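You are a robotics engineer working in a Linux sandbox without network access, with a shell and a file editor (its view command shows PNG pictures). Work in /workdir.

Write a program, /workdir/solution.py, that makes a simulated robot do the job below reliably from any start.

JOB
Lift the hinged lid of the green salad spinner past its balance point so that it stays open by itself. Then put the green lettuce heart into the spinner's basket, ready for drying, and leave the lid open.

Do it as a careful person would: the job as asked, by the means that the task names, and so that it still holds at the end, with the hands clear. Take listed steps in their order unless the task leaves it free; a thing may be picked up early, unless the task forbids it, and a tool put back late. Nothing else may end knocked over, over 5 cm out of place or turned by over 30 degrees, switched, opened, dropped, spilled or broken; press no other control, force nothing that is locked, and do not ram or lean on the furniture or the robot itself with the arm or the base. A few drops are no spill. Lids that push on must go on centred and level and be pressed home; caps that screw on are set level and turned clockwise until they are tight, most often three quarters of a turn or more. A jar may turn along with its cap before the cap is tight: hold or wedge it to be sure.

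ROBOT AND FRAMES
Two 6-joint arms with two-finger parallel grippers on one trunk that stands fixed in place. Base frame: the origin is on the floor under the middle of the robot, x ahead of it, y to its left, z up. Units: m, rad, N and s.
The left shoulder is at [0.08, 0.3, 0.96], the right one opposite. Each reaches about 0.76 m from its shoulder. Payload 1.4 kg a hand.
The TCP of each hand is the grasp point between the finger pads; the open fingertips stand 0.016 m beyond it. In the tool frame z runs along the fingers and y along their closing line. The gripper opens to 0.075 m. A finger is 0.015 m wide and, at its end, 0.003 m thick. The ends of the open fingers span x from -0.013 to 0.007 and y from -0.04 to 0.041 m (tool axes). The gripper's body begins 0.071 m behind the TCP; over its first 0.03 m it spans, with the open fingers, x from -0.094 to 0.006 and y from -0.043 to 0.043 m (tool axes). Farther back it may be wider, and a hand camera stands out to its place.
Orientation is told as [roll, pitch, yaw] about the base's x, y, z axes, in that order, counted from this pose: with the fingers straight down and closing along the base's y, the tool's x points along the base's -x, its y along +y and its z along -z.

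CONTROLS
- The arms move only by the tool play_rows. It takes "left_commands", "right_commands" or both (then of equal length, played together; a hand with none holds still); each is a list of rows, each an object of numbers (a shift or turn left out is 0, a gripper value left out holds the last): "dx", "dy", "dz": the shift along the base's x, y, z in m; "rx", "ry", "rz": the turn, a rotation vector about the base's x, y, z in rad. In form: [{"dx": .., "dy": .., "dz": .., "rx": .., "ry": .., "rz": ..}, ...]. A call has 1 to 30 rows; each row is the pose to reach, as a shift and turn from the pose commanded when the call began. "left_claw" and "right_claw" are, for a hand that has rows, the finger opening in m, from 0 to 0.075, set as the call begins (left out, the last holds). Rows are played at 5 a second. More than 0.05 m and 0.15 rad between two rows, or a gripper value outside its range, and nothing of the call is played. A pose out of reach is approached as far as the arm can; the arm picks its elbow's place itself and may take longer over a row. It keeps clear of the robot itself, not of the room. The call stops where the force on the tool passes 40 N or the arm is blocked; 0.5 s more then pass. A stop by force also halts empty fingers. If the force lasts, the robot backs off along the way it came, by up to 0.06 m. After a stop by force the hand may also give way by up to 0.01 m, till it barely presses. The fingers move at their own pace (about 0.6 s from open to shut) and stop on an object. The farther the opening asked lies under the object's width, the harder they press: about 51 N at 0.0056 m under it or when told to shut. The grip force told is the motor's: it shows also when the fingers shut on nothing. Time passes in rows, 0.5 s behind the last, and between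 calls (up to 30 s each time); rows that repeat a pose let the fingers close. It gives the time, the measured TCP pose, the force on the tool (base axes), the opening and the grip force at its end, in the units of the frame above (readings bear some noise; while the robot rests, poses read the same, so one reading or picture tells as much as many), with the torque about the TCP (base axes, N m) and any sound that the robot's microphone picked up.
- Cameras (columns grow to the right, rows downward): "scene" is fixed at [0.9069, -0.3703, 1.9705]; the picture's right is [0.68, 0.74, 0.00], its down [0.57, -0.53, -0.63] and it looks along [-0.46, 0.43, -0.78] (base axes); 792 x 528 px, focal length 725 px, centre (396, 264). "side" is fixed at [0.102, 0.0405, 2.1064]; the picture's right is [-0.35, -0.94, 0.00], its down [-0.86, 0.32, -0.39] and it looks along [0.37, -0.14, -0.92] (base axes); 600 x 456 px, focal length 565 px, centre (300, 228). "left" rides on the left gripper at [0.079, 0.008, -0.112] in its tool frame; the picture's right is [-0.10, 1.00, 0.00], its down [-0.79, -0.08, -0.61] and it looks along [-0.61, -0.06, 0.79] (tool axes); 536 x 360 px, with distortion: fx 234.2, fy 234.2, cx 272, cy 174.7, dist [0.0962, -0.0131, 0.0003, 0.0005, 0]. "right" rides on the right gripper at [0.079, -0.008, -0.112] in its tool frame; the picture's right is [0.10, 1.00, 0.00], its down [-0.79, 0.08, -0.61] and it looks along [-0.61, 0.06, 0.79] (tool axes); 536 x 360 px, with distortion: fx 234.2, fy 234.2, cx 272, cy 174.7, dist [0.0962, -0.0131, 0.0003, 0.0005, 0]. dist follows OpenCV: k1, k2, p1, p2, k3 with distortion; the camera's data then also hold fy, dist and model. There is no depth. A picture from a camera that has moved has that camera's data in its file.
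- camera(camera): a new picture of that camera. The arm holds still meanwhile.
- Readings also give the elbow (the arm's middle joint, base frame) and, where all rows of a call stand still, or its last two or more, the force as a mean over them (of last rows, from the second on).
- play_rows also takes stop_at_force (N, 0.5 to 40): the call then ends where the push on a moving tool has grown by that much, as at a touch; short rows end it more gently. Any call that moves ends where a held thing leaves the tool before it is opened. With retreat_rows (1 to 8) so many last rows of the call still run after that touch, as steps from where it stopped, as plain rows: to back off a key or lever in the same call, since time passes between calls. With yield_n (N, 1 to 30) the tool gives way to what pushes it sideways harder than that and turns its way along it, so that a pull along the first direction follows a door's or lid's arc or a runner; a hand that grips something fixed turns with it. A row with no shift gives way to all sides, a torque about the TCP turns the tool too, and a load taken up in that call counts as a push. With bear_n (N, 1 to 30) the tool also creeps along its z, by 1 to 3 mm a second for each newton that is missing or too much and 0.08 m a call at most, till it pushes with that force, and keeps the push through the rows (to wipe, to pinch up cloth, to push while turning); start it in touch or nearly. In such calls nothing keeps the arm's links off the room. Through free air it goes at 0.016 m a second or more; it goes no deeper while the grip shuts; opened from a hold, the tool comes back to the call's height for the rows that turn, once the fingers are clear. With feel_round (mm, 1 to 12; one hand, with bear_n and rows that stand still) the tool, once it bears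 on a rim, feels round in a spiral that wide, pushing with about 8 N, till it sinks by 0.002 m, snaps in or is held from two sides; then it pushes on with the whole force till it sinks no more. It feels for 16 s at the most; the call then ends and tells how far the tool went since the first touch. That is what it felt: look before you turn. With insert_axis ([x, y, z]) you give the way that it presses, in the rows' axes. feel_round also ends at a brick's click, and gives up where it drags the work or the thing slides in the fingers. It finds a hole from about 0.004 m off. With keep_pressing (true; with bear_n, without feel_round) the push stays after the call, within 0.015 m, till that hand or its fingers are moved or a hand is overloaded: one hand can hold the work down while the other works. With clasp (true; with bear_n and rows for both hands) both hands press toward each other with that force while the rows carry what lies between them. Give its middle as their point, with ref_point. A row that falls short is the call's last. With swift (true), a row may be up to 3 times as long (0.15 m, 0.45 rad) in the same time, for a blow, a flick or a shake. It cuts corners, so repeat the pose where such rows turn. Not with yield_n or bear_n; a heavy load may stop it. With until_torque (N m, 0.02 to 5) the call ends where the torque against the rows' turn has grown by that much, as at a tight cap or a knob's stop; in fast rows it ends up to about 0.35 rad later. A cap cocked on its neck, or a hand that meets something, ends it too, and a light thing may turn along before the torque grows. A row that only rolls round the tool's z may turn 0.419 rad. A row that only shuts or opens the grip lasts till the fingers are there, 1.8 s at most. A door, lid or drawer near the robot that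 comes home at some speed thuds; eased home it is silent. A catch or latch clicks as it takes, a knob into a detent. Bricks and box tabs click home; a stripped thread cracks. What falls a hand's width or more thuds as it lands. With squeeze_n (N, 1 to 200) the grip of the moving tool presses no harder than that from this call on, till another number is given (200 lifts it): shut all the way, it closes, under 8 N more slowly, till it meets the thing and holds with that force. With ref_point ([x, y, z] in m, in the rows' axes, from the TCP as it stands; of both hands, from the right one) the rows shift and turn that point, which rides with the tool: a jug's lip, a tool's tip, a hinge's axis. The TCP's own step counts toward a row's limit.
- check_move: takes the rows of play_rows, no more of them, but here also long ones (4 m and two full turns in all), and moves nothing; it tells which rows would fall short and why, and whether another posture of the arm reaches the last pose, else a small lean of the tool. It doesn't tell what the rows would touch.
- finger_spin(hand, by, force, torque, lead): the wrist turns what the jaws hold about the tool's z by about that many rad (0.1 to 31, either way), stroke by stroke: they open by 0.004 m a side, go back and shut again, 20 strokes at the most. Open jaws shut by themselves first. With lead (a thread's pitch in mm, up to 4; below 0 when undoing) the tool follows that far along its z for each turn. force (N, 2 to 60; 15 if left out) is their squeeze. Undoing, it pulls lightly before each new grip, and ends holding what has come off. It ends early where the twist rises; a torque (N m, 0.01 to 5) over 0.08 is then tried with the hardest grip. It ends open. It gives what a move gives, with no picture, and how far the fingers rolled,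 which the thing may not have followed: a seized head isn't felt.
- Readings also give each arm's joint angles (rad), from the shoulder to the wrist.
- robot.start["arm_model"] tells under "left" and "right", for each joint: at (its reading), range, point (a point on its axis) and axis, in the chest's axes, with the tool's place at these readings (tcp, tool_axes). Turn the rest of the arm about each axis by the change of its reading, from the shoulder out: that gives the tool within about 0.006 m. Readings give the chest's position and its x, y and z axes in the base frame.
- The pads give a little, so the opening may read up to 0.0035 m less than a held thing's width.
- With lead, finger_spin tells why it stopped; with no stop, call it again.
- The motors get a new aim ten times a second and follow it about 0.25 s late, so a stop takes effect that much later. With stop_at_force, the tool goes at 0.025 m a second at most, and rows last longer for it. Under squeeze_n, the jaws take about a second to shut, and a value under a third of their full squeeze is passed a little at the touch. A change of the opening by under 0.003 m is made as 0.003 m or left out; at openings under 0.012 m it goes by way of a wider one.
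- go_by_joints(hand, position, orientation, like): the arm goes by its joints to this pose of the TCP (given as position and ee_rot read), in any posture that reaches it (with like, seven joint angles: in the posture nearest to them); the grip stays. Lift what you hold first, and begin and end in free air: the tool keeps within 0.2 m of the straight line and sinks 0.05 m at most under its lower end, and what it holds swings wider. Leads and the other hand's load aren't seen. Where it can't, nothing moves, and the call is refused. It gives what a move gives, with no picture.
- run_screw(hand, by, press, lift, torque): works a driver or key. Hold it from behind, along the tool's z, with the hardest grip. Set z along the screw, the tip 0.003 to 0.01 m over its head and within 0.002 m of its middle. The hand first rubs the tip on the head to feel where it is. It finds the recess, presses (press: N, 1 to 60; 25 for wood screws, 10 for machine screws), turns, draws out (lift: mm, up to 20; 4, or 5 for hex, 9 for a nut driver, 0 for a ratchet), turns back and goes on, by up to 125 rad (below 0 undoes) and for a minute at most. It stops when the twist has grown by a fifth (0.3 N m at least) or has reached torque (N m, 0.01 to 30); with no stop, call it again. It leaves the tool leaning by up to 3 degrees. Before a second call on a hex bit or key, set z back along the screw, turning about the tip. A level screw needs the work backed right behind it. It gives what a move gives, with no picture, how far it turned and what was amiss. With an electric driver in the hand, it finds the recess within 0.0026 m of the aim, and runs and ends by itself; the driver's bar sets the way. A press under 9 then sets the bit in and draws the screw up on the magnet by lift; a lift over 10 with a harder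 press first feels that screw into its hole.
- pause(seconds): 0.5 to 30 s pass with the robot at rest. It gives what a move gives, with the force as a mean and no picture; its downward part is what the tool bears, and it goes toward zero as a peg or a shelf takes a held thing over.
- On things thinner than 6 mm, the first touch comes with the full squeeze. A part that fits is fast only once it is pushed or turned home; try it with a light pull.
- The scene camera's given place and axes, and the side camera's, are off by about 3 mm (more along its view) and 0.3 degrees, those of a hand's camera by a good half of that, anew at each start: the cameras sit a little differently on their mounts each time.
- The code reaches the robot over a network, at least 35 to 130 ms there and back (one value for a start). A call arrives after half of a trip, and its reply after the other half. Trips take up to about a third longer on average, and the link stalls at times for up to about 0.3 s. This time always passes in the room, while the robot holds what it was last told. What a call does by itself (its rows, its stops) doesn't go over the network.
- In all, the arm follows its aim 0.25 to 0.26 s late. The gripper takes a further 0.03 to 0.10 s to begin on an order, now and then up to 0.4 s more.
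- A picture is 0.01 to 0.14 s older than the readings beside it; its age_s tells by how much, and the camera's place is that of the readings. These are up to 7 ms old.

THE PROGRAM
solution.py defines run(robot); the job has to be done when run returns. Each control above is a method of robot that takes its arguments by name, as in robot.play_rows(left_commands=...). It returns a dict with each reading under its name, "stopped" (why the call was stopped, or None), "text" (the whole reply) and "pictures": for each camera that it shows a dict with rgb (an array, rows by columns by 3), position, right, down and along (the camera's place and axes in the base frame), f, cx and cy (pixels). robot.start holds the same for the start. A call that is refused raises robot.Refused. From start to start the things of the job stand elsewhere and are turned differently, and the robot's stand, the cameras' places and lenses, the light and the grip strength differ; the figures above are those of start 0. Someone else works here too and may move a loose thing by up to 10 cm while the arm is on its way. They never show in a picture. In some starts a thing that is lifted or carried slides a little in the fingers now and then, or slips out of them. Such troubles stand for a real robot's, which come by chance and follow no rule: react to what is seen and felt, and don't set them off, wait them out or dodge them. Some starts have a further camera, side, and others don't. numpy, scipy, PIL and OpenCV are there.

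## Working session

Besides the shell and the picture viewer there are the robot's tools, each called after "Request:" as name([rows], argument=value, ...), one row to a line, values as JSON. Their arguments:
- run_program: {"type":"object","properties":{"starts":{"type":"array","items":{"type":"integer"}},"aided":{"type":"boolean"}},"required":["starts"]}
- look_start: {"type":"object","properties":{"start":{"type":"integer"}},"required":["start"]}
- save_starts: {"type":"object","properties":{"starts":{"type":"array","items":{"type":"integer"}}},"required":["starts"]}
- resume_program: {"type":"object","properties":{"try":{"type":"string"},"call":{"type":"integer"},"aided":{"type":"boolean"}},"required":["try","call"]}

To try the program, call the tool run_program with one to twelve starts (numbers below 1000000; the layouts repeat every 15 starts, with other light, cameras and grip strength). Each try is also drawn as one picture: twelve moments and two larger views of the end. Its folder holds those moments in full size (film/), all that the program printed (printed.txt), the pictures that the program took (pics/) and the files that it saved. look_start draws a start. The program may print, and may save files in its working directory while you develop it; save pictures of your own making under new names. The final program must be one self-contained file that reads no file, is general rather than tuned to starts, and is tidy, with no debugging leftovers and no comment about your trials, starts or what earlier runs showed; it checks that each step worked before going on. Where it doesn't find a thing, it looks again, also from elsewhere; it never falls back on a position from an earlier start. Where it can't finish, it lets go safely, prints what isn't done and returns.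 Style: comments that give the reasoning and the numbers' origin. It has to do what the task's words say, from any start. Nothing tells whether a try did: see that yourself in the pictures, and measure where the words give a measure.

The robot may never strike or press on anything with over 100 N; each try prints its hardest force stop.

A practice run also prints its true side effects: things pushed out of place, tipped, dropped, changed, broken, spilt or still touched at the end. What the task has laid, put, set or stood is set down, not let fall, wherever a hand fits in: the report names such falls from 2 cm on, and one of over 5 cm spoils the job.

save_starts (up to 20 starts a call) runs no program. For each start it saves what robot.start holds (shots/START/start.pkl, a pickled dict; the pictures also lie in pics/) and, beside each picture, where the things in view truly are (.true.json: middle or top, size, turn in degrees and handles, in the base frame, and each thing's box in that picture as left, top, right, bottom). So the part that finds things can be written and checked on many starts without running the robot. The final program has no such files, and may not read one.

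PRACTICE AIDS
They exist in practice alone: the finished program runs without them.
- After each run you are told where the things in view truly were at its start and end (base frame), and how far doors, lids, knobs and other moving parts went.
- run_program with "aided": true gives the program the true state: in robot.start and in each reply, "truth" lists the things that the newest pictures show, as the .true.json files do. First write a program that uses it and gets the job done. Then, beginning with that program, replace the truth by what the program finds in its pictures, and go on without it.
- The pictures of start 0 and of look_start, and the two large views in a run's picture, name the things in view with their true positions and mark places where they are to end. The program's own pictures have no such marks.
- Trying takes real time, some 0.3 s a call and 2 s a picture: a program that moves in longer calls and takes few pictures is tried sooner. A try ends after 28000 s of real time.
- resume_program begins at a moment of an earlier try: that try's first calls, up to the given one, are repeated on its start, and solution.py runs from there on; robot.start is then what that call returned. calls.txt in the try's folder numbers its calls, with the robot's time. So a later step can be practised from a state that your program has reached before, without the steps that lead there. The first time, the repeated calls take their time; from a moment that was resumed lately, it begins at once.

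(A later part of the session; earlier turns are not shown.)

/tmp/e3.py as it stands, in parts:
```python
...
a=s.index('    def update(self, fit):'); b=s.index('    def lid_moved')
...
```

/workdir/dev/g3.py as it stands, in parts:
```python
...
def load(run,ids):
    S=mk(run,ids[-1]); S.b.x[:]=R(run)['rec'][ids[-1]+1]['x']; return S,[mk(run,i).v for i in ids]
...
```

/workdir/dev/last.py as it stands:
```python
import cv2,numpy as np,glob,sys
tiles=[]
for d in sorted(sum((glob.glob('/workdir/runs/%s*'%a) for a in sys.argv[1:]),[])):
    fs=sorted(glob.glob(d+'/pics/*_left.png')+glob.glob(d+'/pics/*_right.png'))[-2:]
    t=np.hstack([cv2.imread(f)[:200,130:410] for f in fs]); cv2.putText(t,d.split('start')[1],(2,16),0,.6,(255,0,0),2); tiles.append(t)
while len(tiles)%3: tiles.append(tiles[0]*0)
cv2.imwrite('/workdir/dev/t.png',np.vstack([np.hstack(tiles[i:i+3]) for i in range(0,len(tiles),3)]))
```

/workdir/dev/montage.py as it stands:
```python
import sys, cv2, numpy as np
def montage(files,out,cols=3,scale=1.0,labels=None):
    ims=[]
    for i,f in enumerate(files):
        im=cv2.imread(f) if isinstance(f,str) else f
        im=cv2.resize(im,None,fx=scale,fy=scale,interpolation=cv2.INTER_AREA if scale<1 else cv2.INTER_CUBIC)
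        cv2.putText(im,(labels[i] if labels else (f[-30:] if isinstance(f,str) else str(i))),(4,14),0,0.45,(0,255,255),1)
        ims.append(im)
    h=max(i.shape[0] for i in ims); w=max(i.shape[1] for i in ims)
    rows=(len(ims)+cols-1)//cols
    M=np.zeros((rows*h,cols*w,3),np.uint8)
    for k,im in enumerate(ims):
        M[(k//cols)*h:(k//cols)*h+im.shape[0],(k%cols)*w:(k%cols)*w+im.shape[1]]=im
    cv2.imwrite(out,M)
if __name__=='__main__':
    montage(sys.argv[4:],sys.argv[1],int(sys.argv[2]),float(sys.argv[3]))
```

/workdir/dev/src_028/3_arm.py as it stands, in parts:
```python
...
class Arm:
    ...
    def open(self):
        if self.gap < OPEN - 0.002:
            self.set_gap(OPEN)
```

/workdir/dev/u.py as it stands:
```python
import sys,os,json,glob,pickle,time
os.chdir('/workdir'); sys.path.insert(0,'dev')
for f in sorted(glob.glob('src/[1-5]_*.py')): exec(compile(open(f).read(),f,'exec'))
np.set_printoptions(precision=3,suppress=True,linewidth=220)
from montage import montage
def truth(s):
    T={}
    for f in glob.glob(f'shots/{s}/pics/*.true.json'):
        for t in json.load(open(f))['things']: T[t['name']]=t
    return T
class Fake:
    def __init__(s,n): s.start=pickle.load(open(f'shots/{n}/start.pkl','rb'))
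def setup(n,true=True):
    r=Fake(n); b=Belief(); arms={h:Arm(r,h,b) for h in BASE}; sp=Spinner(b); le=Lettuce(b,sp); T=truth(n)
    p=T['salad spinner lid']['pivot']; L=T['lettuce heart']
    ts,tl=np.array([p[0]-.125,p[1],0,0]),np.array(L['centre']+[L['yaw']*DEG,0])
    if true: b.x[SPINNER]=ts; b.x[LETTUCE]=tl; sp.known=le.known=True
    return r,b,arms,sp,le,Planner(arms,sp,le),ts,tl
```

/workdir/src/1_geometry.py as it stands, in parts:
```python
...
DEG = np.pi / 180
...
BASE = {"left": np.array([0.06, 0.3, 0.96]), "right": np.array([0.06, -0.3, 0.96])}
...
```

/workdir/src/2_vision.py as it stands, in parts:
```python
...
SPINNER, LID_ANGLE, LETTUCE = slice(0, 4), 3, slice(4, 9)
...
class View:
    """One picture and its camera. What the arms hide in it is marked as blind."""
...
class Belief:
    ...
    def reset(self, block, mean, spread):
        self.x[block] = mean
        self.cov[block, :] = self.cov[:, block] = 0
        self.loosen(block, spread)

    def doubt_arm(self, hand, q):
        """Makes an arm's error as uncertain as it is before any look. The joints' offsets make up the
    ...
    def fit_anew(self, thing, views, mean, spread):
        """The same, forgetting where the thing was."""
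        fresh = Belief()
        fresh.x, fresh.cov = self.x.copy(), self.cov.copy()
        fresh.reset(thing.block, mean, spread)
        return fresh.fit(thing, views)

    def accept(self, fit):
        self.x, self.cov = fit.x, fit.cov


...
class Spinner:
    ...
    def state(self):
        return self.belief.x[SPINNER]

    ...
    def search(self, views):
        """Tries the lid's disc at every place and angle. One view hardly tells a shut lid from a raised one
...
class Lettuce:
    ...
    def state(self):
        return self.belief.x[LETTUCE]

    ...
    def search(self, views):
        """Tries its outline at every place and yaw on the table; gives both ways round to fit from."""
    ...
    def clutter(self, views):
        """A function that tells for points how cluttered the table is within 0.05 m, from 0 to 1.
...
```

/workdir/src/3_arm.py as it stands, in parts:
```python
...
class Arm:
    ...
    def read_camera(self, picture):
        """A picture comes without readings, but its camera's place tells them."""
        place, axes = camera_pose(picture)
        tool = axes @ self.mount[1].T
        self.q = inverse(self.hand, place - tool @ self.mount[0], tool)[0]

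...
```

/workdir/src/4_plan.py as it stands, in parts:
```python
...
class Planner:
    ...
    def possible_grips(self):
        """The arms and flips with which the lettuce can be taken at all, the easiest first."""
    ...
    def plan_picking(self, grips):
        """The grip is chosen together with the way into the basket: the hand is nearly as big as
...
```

View /workdir/dev/t.png

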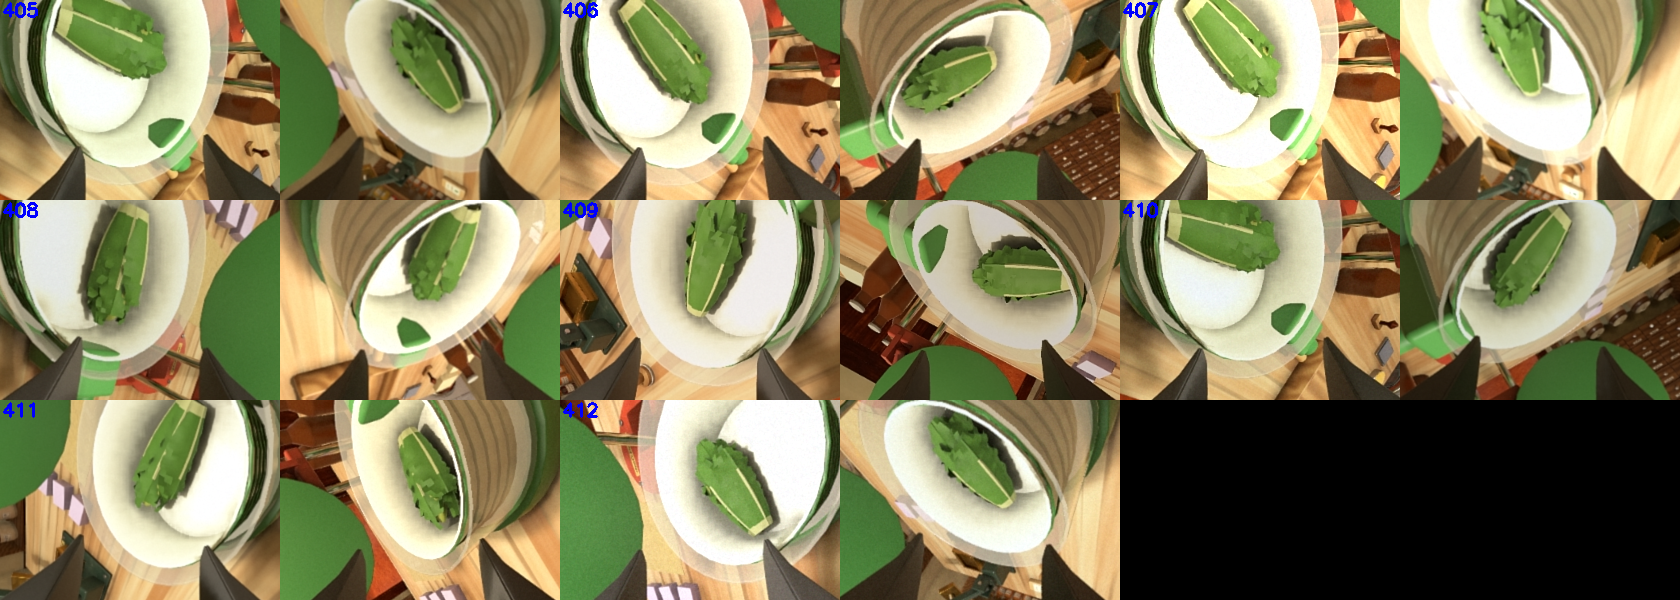

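Request:
run_program(starts=[413,414,415,416,417,418,419])

```text
start 413: the program ran to its end; ended at 132 s after 74 calls; force stops 0; side effects: none; picture: runs/034_start413/film.png
truly, at the start (base frame, m): salad spinner lid middle [0.545, 0.0, 1.072], turned to -0.0 degrees (shut 0.0, open 100.0); lettuce heart middle [0.665, 0.261, 0.931], turned -1.0 degrees; felt waxing pad middle [0.541, 0.37, 0.925], turned 97.0 degrees; market tray middle [0.5, -0.5, 0.93], turned 90.0 degrees; comfrey packet middle [0.58, 0.52, 0.909], turned 86.0 degrees; spinner basket middle [0.55, 0.0, 0.986], turned to 0.0 degrees (shut 0.0, open 360.0); salad spinner middle [0.55, -0.015, 0.983], turned -90.0 degrees; salad spinner crank middle [0.55, -0.195, 0.977], turned to 0.0 degrees (shut 0.0, open 360.0)
truly, at the end (base frame, m): salad spinner lid middle [0.688, 0.0, 1.2], turned to 96.2 degrees (shut 0.0, open 100.0); lettuce heart middle [0.568, 0.002, 0.985], turned -96.0 degrees; spinner basket top [0.548, 0.001, 0.954], turned -91.0 degrees; market tray middle [0.5, -0.5, 0.93], turned 90.0 degrees; felt waxing pad middle [0.541, 0.37, 0.925], turned 97.0 degrees; salad spinner crank middle [0.546, -0.194, 0.977], turned to -0.1 degrees (shut 0.0, open 360.0); comfrey packet middle [0.58, 0.52, 0.909], turned 86.0 degrees
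truly, parts that move: salad spinner lid turns from 0 (shut) to 100 (open) degrees: -0 at the start, -0 to 96.2 on the way, 96.2 at the end; spinner basket turns from 0 (shut) to 360 (open) degrees: 0 at the start, 0 to 0 on the way, 0 at the end; salad spinner crank turns from 0 (shut) to 360 (open) degrees: 0 at the start, -0.1 to 0 on the way, -0.1 at the end; bottle capper lever turns from 0 (shut) to 53 (open) degrees: -0 at the start, -0 to -0 on the way, -0 at the end; spinner basket turns from 0 (shut) to 360 (open) degrees: 0 at the start, -0.3 to 0 on the way, -0.3 at the end; soap press lever turns from 0 (shut) to 53 (open) degrees: -0 at the start, -0 to -0 on the way, -0 at the end
The lid stands open.
The lettuce lies in the basket.

start 414: the program ran to its end; ended at 133 s after 73 calls; force stops 0; side effects: none; picture: runs/034_start414/film.png
truly, at the start (base frame, m): salad spinner lid middle [0.545, 0.0, 1.072], turned to -0.0 degrees (shut 0.0, open 100.0); lettuce heart middle [0.487, 0.287, 0.931], turned -42.0 degrees; felt waxing pad middle [0.46, 0.487, 0.925], turned 97.0 degrees; market tray middle [0.5, -0.5, 0.93], turned 90.0 degrees; comfrey packet middle [0.58, 0.52, 0.909], turned 86.0 degrees; spinner basket middle [0.55, 0.0, 0.986], turned to 0.0 degrees (shut 0.0, open 360.0); salad spinner middle [0.55, -0.015, 0.983], turned -90.0 degrees; salad spinner crank middle [0.55, -0.195, 0.977], turned to 0.0 degrees (shut 0.0, open 360.0)
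truly, at the end (base frame, m): salad spinner lid middle [0.69, -0.001, 1.2], turned to 97.8 degrees (shut 0.0, open 100.0); lettuce heart middle [0.581, 0.0, 0.985], turned -93.0 degrees; spinner basket top [0.547, 0.002, 0.954], turned -92.0 degrees; felt waxing pad middle [0.46, 0.487, 0.925], turned 97.0 degrees; market tray middle [0.5, -0.5, 0.93], turned 90.0 degrees; salad spinner crank middle [0.543, -0.193, 0.977], turned to -0.1 degrees (shut 0.0, open 360.0); comfrey packet middle [0.58, 0.52, 0.909], turned 86.0 degrees
truly, parts that move: salad spinner lid turns from 0 (shut) to 100 (open) degrees: -0 at the start, -0 to 97.9 on the way, 97.8 at the end; spinner basket turns from 0 (shut) to 360 (open) degrees: 0 at the start, 0 to 0 on the way, 0 at the end; salad spinner crank turns from 0 (shut) to 360 (open) degrees: 0 at the start, -0.1 to 0 on the way, -0.1 at the end; bottle capper lever turns from 0 (shut) to 53 (open) degrees: -0 at the start, -0 to -0 on the way, -0 at the end; spinner basket turns from 0 (shut) to 360 (open) degrees: 0 at the start, 0 to 0 on the way, 0 at the end; spinner basket turns from 0 (shut) to 360 (open) degrees: 0 at the start, -0.5 to 0 on the way, -0.5 at the end; soap press lever turns from 0 (shut) to 53 (open) degrees: -0 at the start, -0 to -0 on the way, -0 at the end
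The lid stands open.
The lettuce lies in the basket.

start 415: the program ran to its end; ended at 250 s after 127 calls; force stops 0; side effects: none; picture: runs/034_start415/film.png
truly, at the start (base frame, m): salad spinner lid middle [0.545, -0.05, 1.072], turned to -0.0 degrees (shut 0.0, open 100.0); lettuce heart middle [0.529, 0.239, 0.931], turned -163.0 degrees; felt waxing pad middle [0.355, 0.32, 0.925], turned 97.0 degrees; market tray middle [0.5, -0.55, 0.93], turned 90.0 degrees; comfrey packet middle [0.58, 0.47, 0.909], turned 86.0 degrees; salad spinner crank middle [0.55, -0.245, 0.977], turned to 0.0 degrees (shut 0.0, open 360.0); spinner basket middle [0.55, -0.05, 0.986], turned to 0.0 degrees (shut 0.0, open 360.0)
truly, at the end (base frame, m): salad spinner lid middle [0.686, -0.049, 1.2], turned to 97.7 degrees (shut 0.0, open 100.0); lettuce heart middle [0.577, -0.049, 0.985], turned 92.0 degrees; felt waxing pad middle [0.355, 0.32, 0.925], turned 97.0 degrees; salad spinner crank middle [0.547, -0.247, 0.977], turned to -0.0 degrees (shut 0.0, open 360.0); market tray middle [0.5, -0.55, 0.93], turned 90.0 degrees; comfrey packet middle [0.58, 0.47, 0.909], turned 86.0 degrees
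truly, parts that move: salad spinner lid turns from 0 (shut) to 100 (open) degrees: -0 at the start, -0 to 97.8 on the way, 97.7 at the end; salad spinner crank turns from 0 (shut) to 360 (open) degrees: 0 at the start, 0 to 0 on the way, -0 at the end; spinner basket turns from 0 (shut) to 360 (open) degrees: 0 at the start, 0 to 0 on the way, 0 at the end; bottle capper lever turns from 0 (shut) to 53 (open) degrees: -0 at the start, -0 to -0 on the way, -0 at the end; spinner basket turns from 0 (shut) to 360 (open) degrees: 0 at the start, 0 to 0 on the way, 0 at the end; spinner basket turns from 0 (shut) to 360 (open) degrees: 0 at the start, 0 to 0 on the way, -0 at the end; soap press lever turns from 0 (shut) to 53 (open) degrees: -0 at the start, -0 to -0 on the way, -0 at the end
The lid stands open.
The lettuce lies in the basket.

start 416: the program ran to its end; ended at 152 s after 90 calls; force stops 0; side effects: none; picture: runs/034_start416/film.png
truly, at the start (base frame, m): salad spinner lid middle [0.545, -0.1, 1.072], turned to -0.0 degrees (shut 0.0, open 100.0); lettuce heart middle [0.423, 0.144, 0.931], turned 28.0 degrees; felt waxing pad middle [0.46, 0.315, 0.925], turned 97.0 degrees; market tray middle [0.5, -0.6, 0.93], turned 90.0 degrees; comfrey packet middle [0.58, 0.42, 0.909], turned 86.0 degrees; salad spinner crank middle [0.55, -0.295, 0.977], turned to 0.0 degrees (shut 0.0, open 360.0)
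truly, at the end (base frame, m): salad spinner lid middle [0.691, -0.104, 1.2], turned to 97.6 degrees (shut 0.0, open 100.0); lettuce heart middle [0.584, -0.101, 0.985], turned 86.0 degrees; spinner basket top [0.548, -0.099, 0.954], turned -92.0 degrees; felt waxing pad middle [0.46, 0.315, 0.925], turned 97.0 degrees; salad spinner crank middle [0.541, -0.293, 0.977], turned to 0.1 degrees (shut 0.0, open 360.0); comfrey packet middle [0.58, 0.42, 0.909], turned 86.0 degrees; market tray middle [0.5, -0.6, 0.93], turned 90.0 degrees
truly, parts that move: salad spinner lid turns from 0 (shut) to 100 (open) degrees: -0 at the start, -0 to 97.6 on the way, 97.6 at the end; salad spinner crank turns from 0 (shut) to 360 (open) degrees: 0 at the start, 0 to 0.1 on the way, 0.1 at the end; spinner basket turns from 0 (shut) to 360 (open) degrees: 0 at the start, 0 to 0 on the way, 0 at the end; bottle capper lever turns from 0 (shut) to 53 (open) degrees: -0 at the start, -0 to -0 on the way, -0 at the end; soap press lever turns from 0 (shut) to 53 (open) degrees: -0 at the start, -0 to -0 on the way, -0 at the end; spinner basket turns from 0 (shut) to 360 (open) degrees: 0 at the start, 0 to 0 on the way, 0 at the end; spinner basket turns from 0 (shut) to 360 (open) degrees: 0 at the start, 0 to 0.3 on the way, 0.3 at the end
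The lid stands open.
The lettuce lies in the basket.

start 417: the program ran to its end; ended at 196 s after 104 calls; force stops 0; side effects: none; picture: runs/034_start417/film.png
truly, at the start (base frame, m): salad spinner lid middle [0.545, -0.1, 1.072], turned to -0.0 degrees (shut 0.0, open 100.0); lettuce heart middle [0.677, 0.113, 0.931], turned 124.0 degrees; felt waxing pad middle [0.499, 0.27, 0.925], turned 97.0 degrees; market tray middle [0.5, -0.6, 0.93], turned 90.0 degrees; comfrey packet middle [0.58, 0.42, 0.909], turned 86.0 degrees; salad spinner crank middle [0.55, -0.295, 0.977], turned to 0.0 degrees (shut 0.0, open 360.0); spinner basket middle [0.55, -0.1, 0.986], turned to 0.0 degrees (shut 0.0, open 360.0)
truly, at the end (base frame, m): salad spinner lid middle [0.692, -0.104, 1.2], turned to 98.2 degrees (shut 0.0, open 100.0); lettuce heart middle [0.584, -0.101, 0.985], turned 87.0 degrees; spinner basket top [0.548, -0.099, 0.954], turned -92.0 degrees; felt waxing pad middle [0.499, 0.27, 0.925], turned 97.0 degrees; salad spinner crank middle [0.541, -0.293, 0.977], turned to 0.0 degrees (shut 0.0, open 360.0); comfrey packet middle [0.58, 0.42, 0.909], turned 86.0 degrees; market tray middle [0.5, -0.6, 0.93], turned 90.0 degrees
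truly, parts that move: salad spinner lid turns from 0 (shut) to 100 (open) degrees: -0 at the start, -0 to 98.2 on the way, 98.2 at the end; salad spinner crank turns from 0 (shut) to 360 (open) degrees: 0 at the start, 0 to 0 on the way, 0 at the end; spinner basket turns from 0 (shut) to 360 (open) degrees: 0 at the start, 0 to 0 on the way, 0 at the end; bottle capper lever turns from 0 (shut) to 53 (open) degrees: -0 at the start, -0 to -0 on the way, -0 at the end; soap press lever turns from 0 (shut) to 53 (open) degrees: -0 at the start, -0 to -0 on the way, -0 at the end; spinner basket turns from 0 (shut) to 360 (open) degrees: 0 at the start, 0 to 0 on the way, 0 at the end; spinner basket turns from 0 (shut) to 360 (open) degrees: 0 at the start, 0 to 0 on the way, 0 at the end; spinner basket turns from 0 (shut) to 360 (open) degrees: 0 at the start, 0 to 0 on the way, 0 at the end
The lid stands open.
The lettuce lies in the basket.

start 418: the program ran to its end; ended at 138 s after 70 calls; force stops 0; side effects: none; picture: runs/034_start418/film.png
truly, at the start (base frame, m): salad spinner lid middle [0.545, 0.0, 1.072], turned to -0.0 degrees (shut 0.0, open 100.0); lettuce heart middle [0.626, 0.268, 0.931], turned 17.0 degrees; felt waxing pad middle [0.46, 0.339, 0.925], turned 97.0 degrees; market tray middle [0.5, -0.5, 0.93], turned 90.0 degrees; comfrey packet middle [0.58, 0.52, 0.909], turned 86.0 degrees; spinner basket middle [0.55, 0.0, 0.986], turned to 0.0 degrees (shut 0.0, open 360.0); salad spinner crank middle [0.55, -0.195, 0.977], turned to 0.0 degrees (shut 0.0, open 360.0); salad spinner middle [0.55, -0.015, 0.983], turned -90.0 degrees
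truly, at the end (base frame, m): salad spinner lid middle [0.684, 0.002, 1.2], turned to 96.4 degrees (shut 0.0, open 100.0); lettuce heart middle [0.566, -0.022, 0.985], turned 45.0 degrees; spinner basket top [0.544, -0.001, 0.954], turned -89.0 degrees; felt waxing pad middle [0.46, 0.339, 0.925], turned 97.0 degrees; market tray middle [0.5, -0.5, 0.93], turned 90.0 degrees; salad spinner crank middle [0.549, -0.196, 0.977], turned to 0.0 degrees (shut 0.0, open 360.0); comfrey packet middle [0.58, 0.52, 0.909], turned 86.0 degrees
truly, parts that move: salad spinner lid turns from 0 (shut) to 100 (open) degrees: -0 at the start, -0 to 96.4 on the way, 96.4 at the end; spinner basket turns from 0 (shut) to 360 (open) degrees: 0 at the start, 0 to 0 on the way, 0 at the end; salad spinner crank turns from 0 (shut) to 360 (open) degrees: 0 at the start, 0 to 0 on the way, 0 at the end; bottle capper lever turns from 0 (shut) to 53 (open) degrees: -0 at the start, -0 to -0 on the way, -0 at the end; spinner basket turns from 0 (shut) to 360 (open) degrees: 0 at the start, 0 to 0.1 on the way, 0.1 at the end; soap press lever turns from 0 (shut) to 53 (open) degrees: -0 at the start, -0 to -0 on the way, -0 at the end
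The lid stands open.
The lettuce lies in the basket.

start 419: the program ran to its end; ended at 139 s after 82 calls; force stops 0; side effects: none; picture: runs/034_start419/film.png
truly, at the start (base frame, m): salad spinner lid middle [0.545, 0.05, 1.072], turned to -0.0 degrees (shut 0.0, open 100.0); lettuce heart middle [0.605, 0.294, 0.931], turned -79.0 degrees; felt waxing pad middle [0.418, 0.42, 0.925], turned 97.0 degrees; market tray middle [0.5, -0.45, 0.93], turned 90.0 degrees; spinner basket middle [0.55, 0.05, 0.986], turned to 0.0 degrees (shut 0.0, open 360.0); salad spinner middle [0.55, 0.035, 0.983], turned -90.0 degrees; comfrey packet middle [0.58, 0.57, 0.909], turned 86.0 degrees; salad spinner crank middle [0.55, -0.145, 0.977], turned to 0.0 degrees (shut 0.0, open 360.0)
truly, at the end (base frame, m): salad spinner lid middle [0.69, 0.047, 1.2], turned to 97.5 degrees (shut 0.0, open 100.0); lettuce heart middle [0.584, 0.05, 0.985], turned -90.0 degrees; spinner basket top [0.547, 0.05, 0.954], turned -92.0 degrees; felt waxing pad middle [0.418, 0.42, 0.925], turned 97.0 degrees; market tray middle [0.5, -0.45, 0.93], turned 90.0 degrees; salad spinner crank middle [0.544, -0.145, 0.977], turned to -0.2 degrees (shut 0.0, open 360.0)
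truly, parts that move: salad spinner lid turns from 0 (shut) to 100 (open) degrees: -0 at the start, -0 to 97.5 on the way, 97.5 at the end; spinner basket turns from 0 (shut) to 360 (open) degrees: 0 at the start, 0 to 0 on the way, -0 at the end; salad spinner crank turns from 0 (shut) to 360 (open) degrees: 0 at the start, -0.2 to 0 on the way, -0.2 at the end; bottle capper lever turns from 0 (shut) to 53 (open) degrees: -0 at the start, -0 to -0 on the way, -0 at the end; spinner basket turns from 0 (shut) to 360 (open) degrees: -0 at the start, -0 to -0 on the way, -0 at the end; spinner basket turns from 0 (shut) to 360 (open) degrees: -0 at the start, -0.8 to -0 on the way, -0.8 at the end; soap press lever turns from 0 (shut) to 53 (open) degrees: -0 at the start, -0 to -0 on the way, -0 at the end
The lid stands open.
The lettuce lies in the basket.
```

```bash
cd /workdir && python3 dev/last.py 034; head -c 600 runs/034_start415/calls.txt; echo; grep -il "thud\|sound\|crack" runs/03[34]*/calls.txt runs/03[34]*/printed.txt; cat runs/03[34]*/printed.txt | sort | uniq -c; grep -c "squeeze_n" runs/03[34]*/calls.txt; cmp solution.py dev/solution_033.py && cmp solution.py runs/034_start419/solution.py && echo same
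```

```text
1 2.9 s play_rows
2 5.1 s play_rows
3 5.1 s camera
4 5.2 s camera
5 11.7 s play_rows
6 11.8 s camera
7 14.6 s play_rows
8 17.9 s play_rows
9 18.0 s camera
10 20.7 s play_rows
11 20.7 s camera
12 22.1 s play_rows
13 22.9 s play_rows
14 22.9 s camera
15 24.4 s play_rows
16 28.1 s play_rows
17 31.9 s play_rows
18 33.6 s play_rows
19 39.4 s play_rows
20 39.4 s camera
21 39.5 s camera
22 39.6 s camera
23 40.7 s play_rows
24 41.9 s play_rows
25 41.9 s camera
26 42.1 s camera
27 42.1 s camera
28 43.4 s play_rows
29 44.2 s play_rows
30 46.6 s play_rows
31 47.9 s play_rows
32 52.9 s play_rows
33 59.1 s
     15 The lettuce lies in the basket.
     15 The lid stands open.
runs/033_start405/calls.txt:0
runs/033_start406/calls.txt:0
runs/033_start407/calls.txt:0
runs/033_start408/calls.txt:0
runs/033_start409/calls.txt:0
runs/033_start410/calls.txt:0
runs/033_start411/calls.txt:0
runs/033_start412/calls.txt:0
runs/034_start413/calls.txt:0
runs/034_start414/calls.txt:0
runs/034_start415/calls.txt:0
runs/034_start416/calls.txt:0
runs/034_start417/calls.txt:0
runs/034_start418/calls.txt:0
runs/034_start419/calls.txt:0
same
```

View /workdir/dev/t.png

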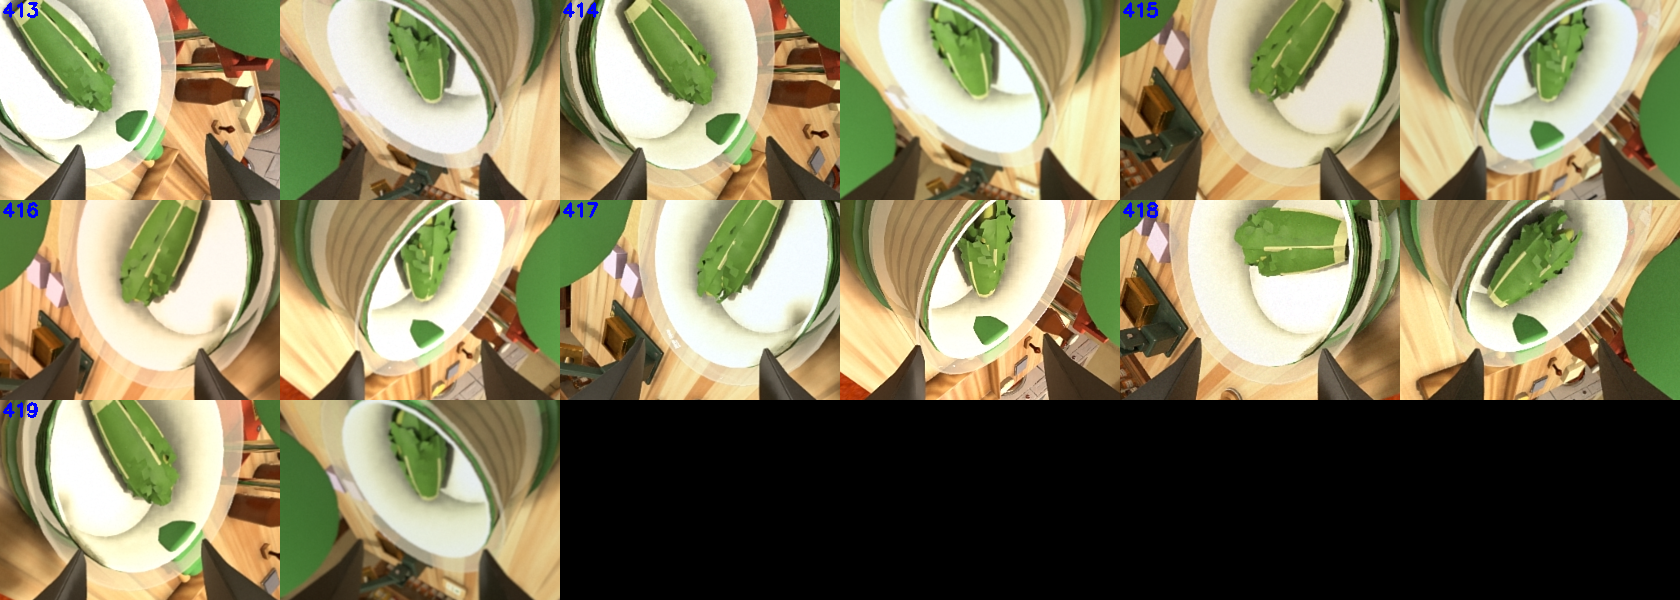

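View /workdir/runs/034_start415/film.png

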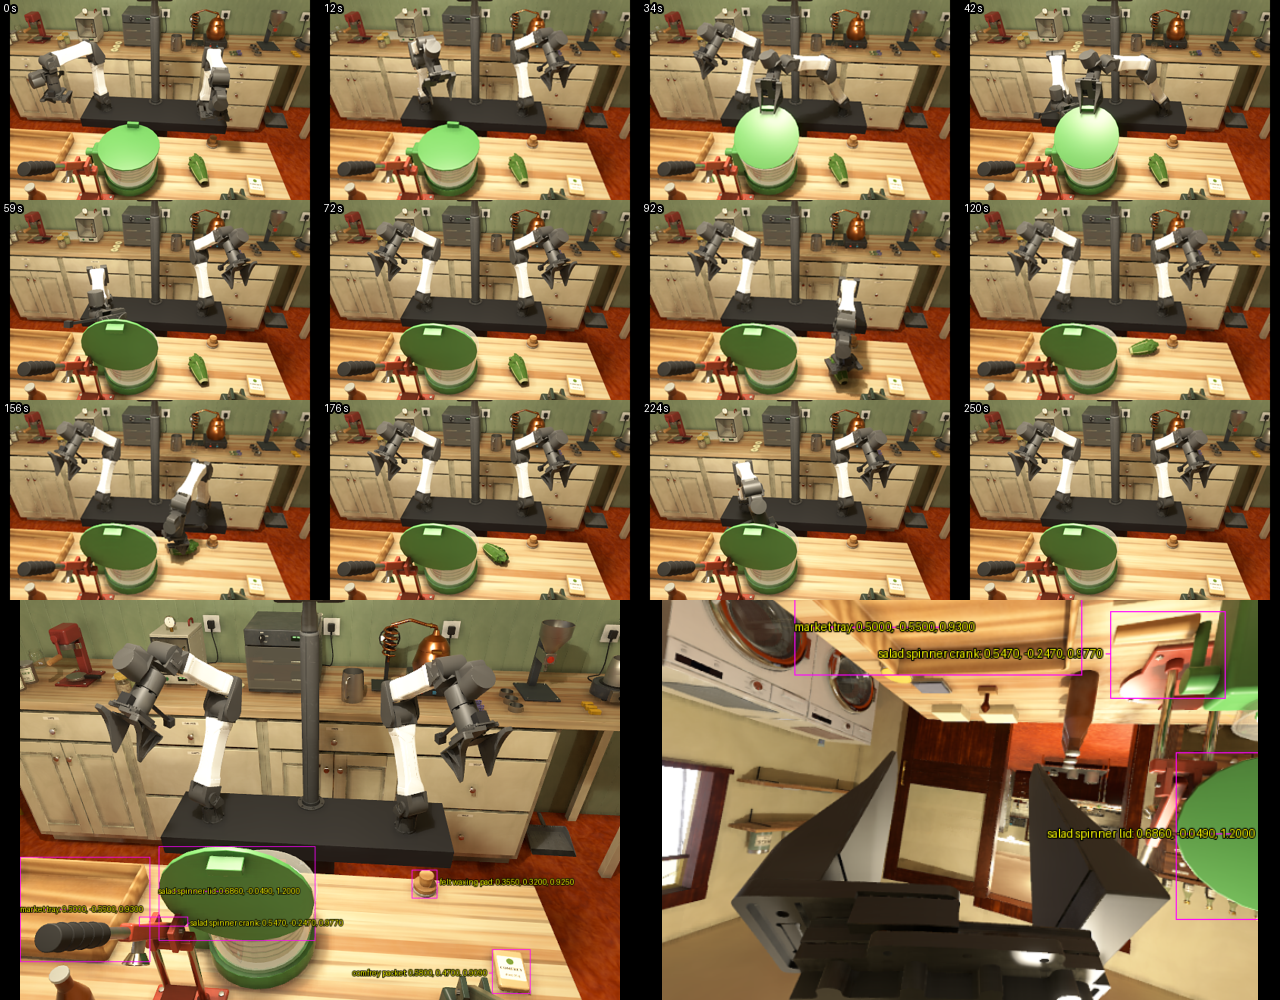

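```bash
cd /workdir && ls runs/034_start415/pics/*.png | xargs -n1 basename | tr '\n' ' '; echo; cat runs/034_start415/pics/000_left.json | head -c 700; echo; sed -n '55,100p' runs/034_start415/calls.txt | tr '\n' ';'
```

```text
000_left.png 000_right.png 000_scene.png 000_side.png 004_scene.png 005_side.png 008_right.png 012_left.png 014_left.png 017_left.png 027_right.png 028_scene.png 029_side.png 032_right.png 033_scene.png 034_side.png 043_right.png 044_scene.png 045_side.png 047_right.png 048_scene.png 049_side.png 056_scene.png 057_side.png 058_scene.png 059_side.png 061_left.png 064_left.png 067_left.png 069_left.png 077_left.png 088_scene.png 089_side.png 091_left.png 094_left.png 098_left.png 100_left.png 106_left.png 114_scene.png 115_side.png 117_left.png 121_right.png 124_right.png 127_right.png 131_right.png 134_right.png 138_right.png 139_scene.png 140_side.png 148_right.png 151_left.png 
{"position": [0.2266, 0.3085, 1.1452], "right": [0.0964, 0.9953, -0.0075], "down": [0.7844, -0.0713, 0.6162], "along": [0.6127, -0.0654, -0.7876], "f": 234.2, "cx": 272.0, "cy": 174.7, "fy": 234.2, "dist": [0.0962, -0.0131, 0.0003, 0.0005, 0], "model": "radial", "age_s": 0.05}
55 89.2 s camera;56 90.6 s play_rows;57 90.7 s camera;58 92.1 s play_rows;59 95.4 s play_rows;60 97.8 s play_rows;61 105.6 s play_rows;62 105.6 s camera;63 107.2 s play_rows;64 108.1 s play_rows;65 109.6 s play_rows;66 110.7 s play_rows;67 112.1 s play_rows;68 113.7 s play_rows;69 115.7 s play_rows;70 119.9 s play_rows;71 120.0 s camera;72 120.0 s camera;73 122.9 s play_rows;74 122.9 s camera;75 145.9 s play_rows;76 145.9 s camera;77 148.0 s play_rows;78 148.7 s play_rows;79 149.5 s play_rows;80 149.5 s camera;81 151.0 s play_rows;82 151.1 s camera;83 152.5 s play_rows;84 156.3 s play_rows;85 158.6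 s play_rows;86 163.4 s play_rows;87 163.4 s camera;88 165.7 s play_rows;89 168.1 s play_rows;90 169.6 s play_rows;91 171.4 s play_rows;92 176.2 s play_rows;93 176.2 s camera;94 176.3 s camera;95 179.5 s play_rows;96 179.6 s camera;97 192.8 s play_rows;98 198.3 s play_rows;99 198.3 s camera;100 200.7 s play_rows;
```

```bash
cd /workdir && cat > dev/g5.py <<'E'
from u import *
r,b,arms,sp,le,pl,ts,tl=setup(10); d='runs/034_start415/pics/'
def pic(n): return dict(json.load(open(d+n+'.json')),rgb=cv2.imread(d+n+'.png')[:,:,::-1].copy())
for h in BASE: arms[h].q=np.array([0.45*np.sign(BASE[h][1]),-0.45,1.45,1.3,0,0]); b.doubt_arm(h,arms[h].first_posture)
b.reset(SPINNER,[.545,-.05,0,97.7*DEG],[.003,.003,.02,.02])
views=[View(n[4:],pic(n),arms,b.x) for n in('088_scene','089_side')]; q=arms['left'].q
p=pic('091_left'); arms['left'].read_camera(p); views.append(View('left',p,arms,b.x))
f=max((b.fit_anew(le,views,*s) for s in le.search(views)),key=lambda f:f.support.sum()); b.accept(f); print(f.support,le.state,le.state[3]/DEG)
for name,c in(('map',le.clutter(views)),('none',lambda a:0*a[...,0])):
    pl.clutter=c; g=pl.possible_grips(); p=pl.plan_picking(g); print(name,[(x.arm.hand,round(x.cost,1)) for x in g],p.arm.hand,round(p.cost,1),p.values[:5])
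E
cd dev && python3 g5.py
```

```text
[0.773 0.9   0.634] [ 0.413  0.178  0.931  1.894 -0.015] 108.53072185021615
map [('left', np.float64(0.0)), ('left', np.float64(2.4)), ('right', np.float64(3.4)), ('right', np.float64(14.2))] right 5.8 [-0.014  0.287 -0.44   0.217  0.   ]
none [('left', np.float64(0.0)), ('left', np.float64(2.1)), ('right', np.float64(3.4)), ('right', np.float64(13.9))] right 7.1 [-0.015  0.285 -0.449  0.281  0.   ]
```

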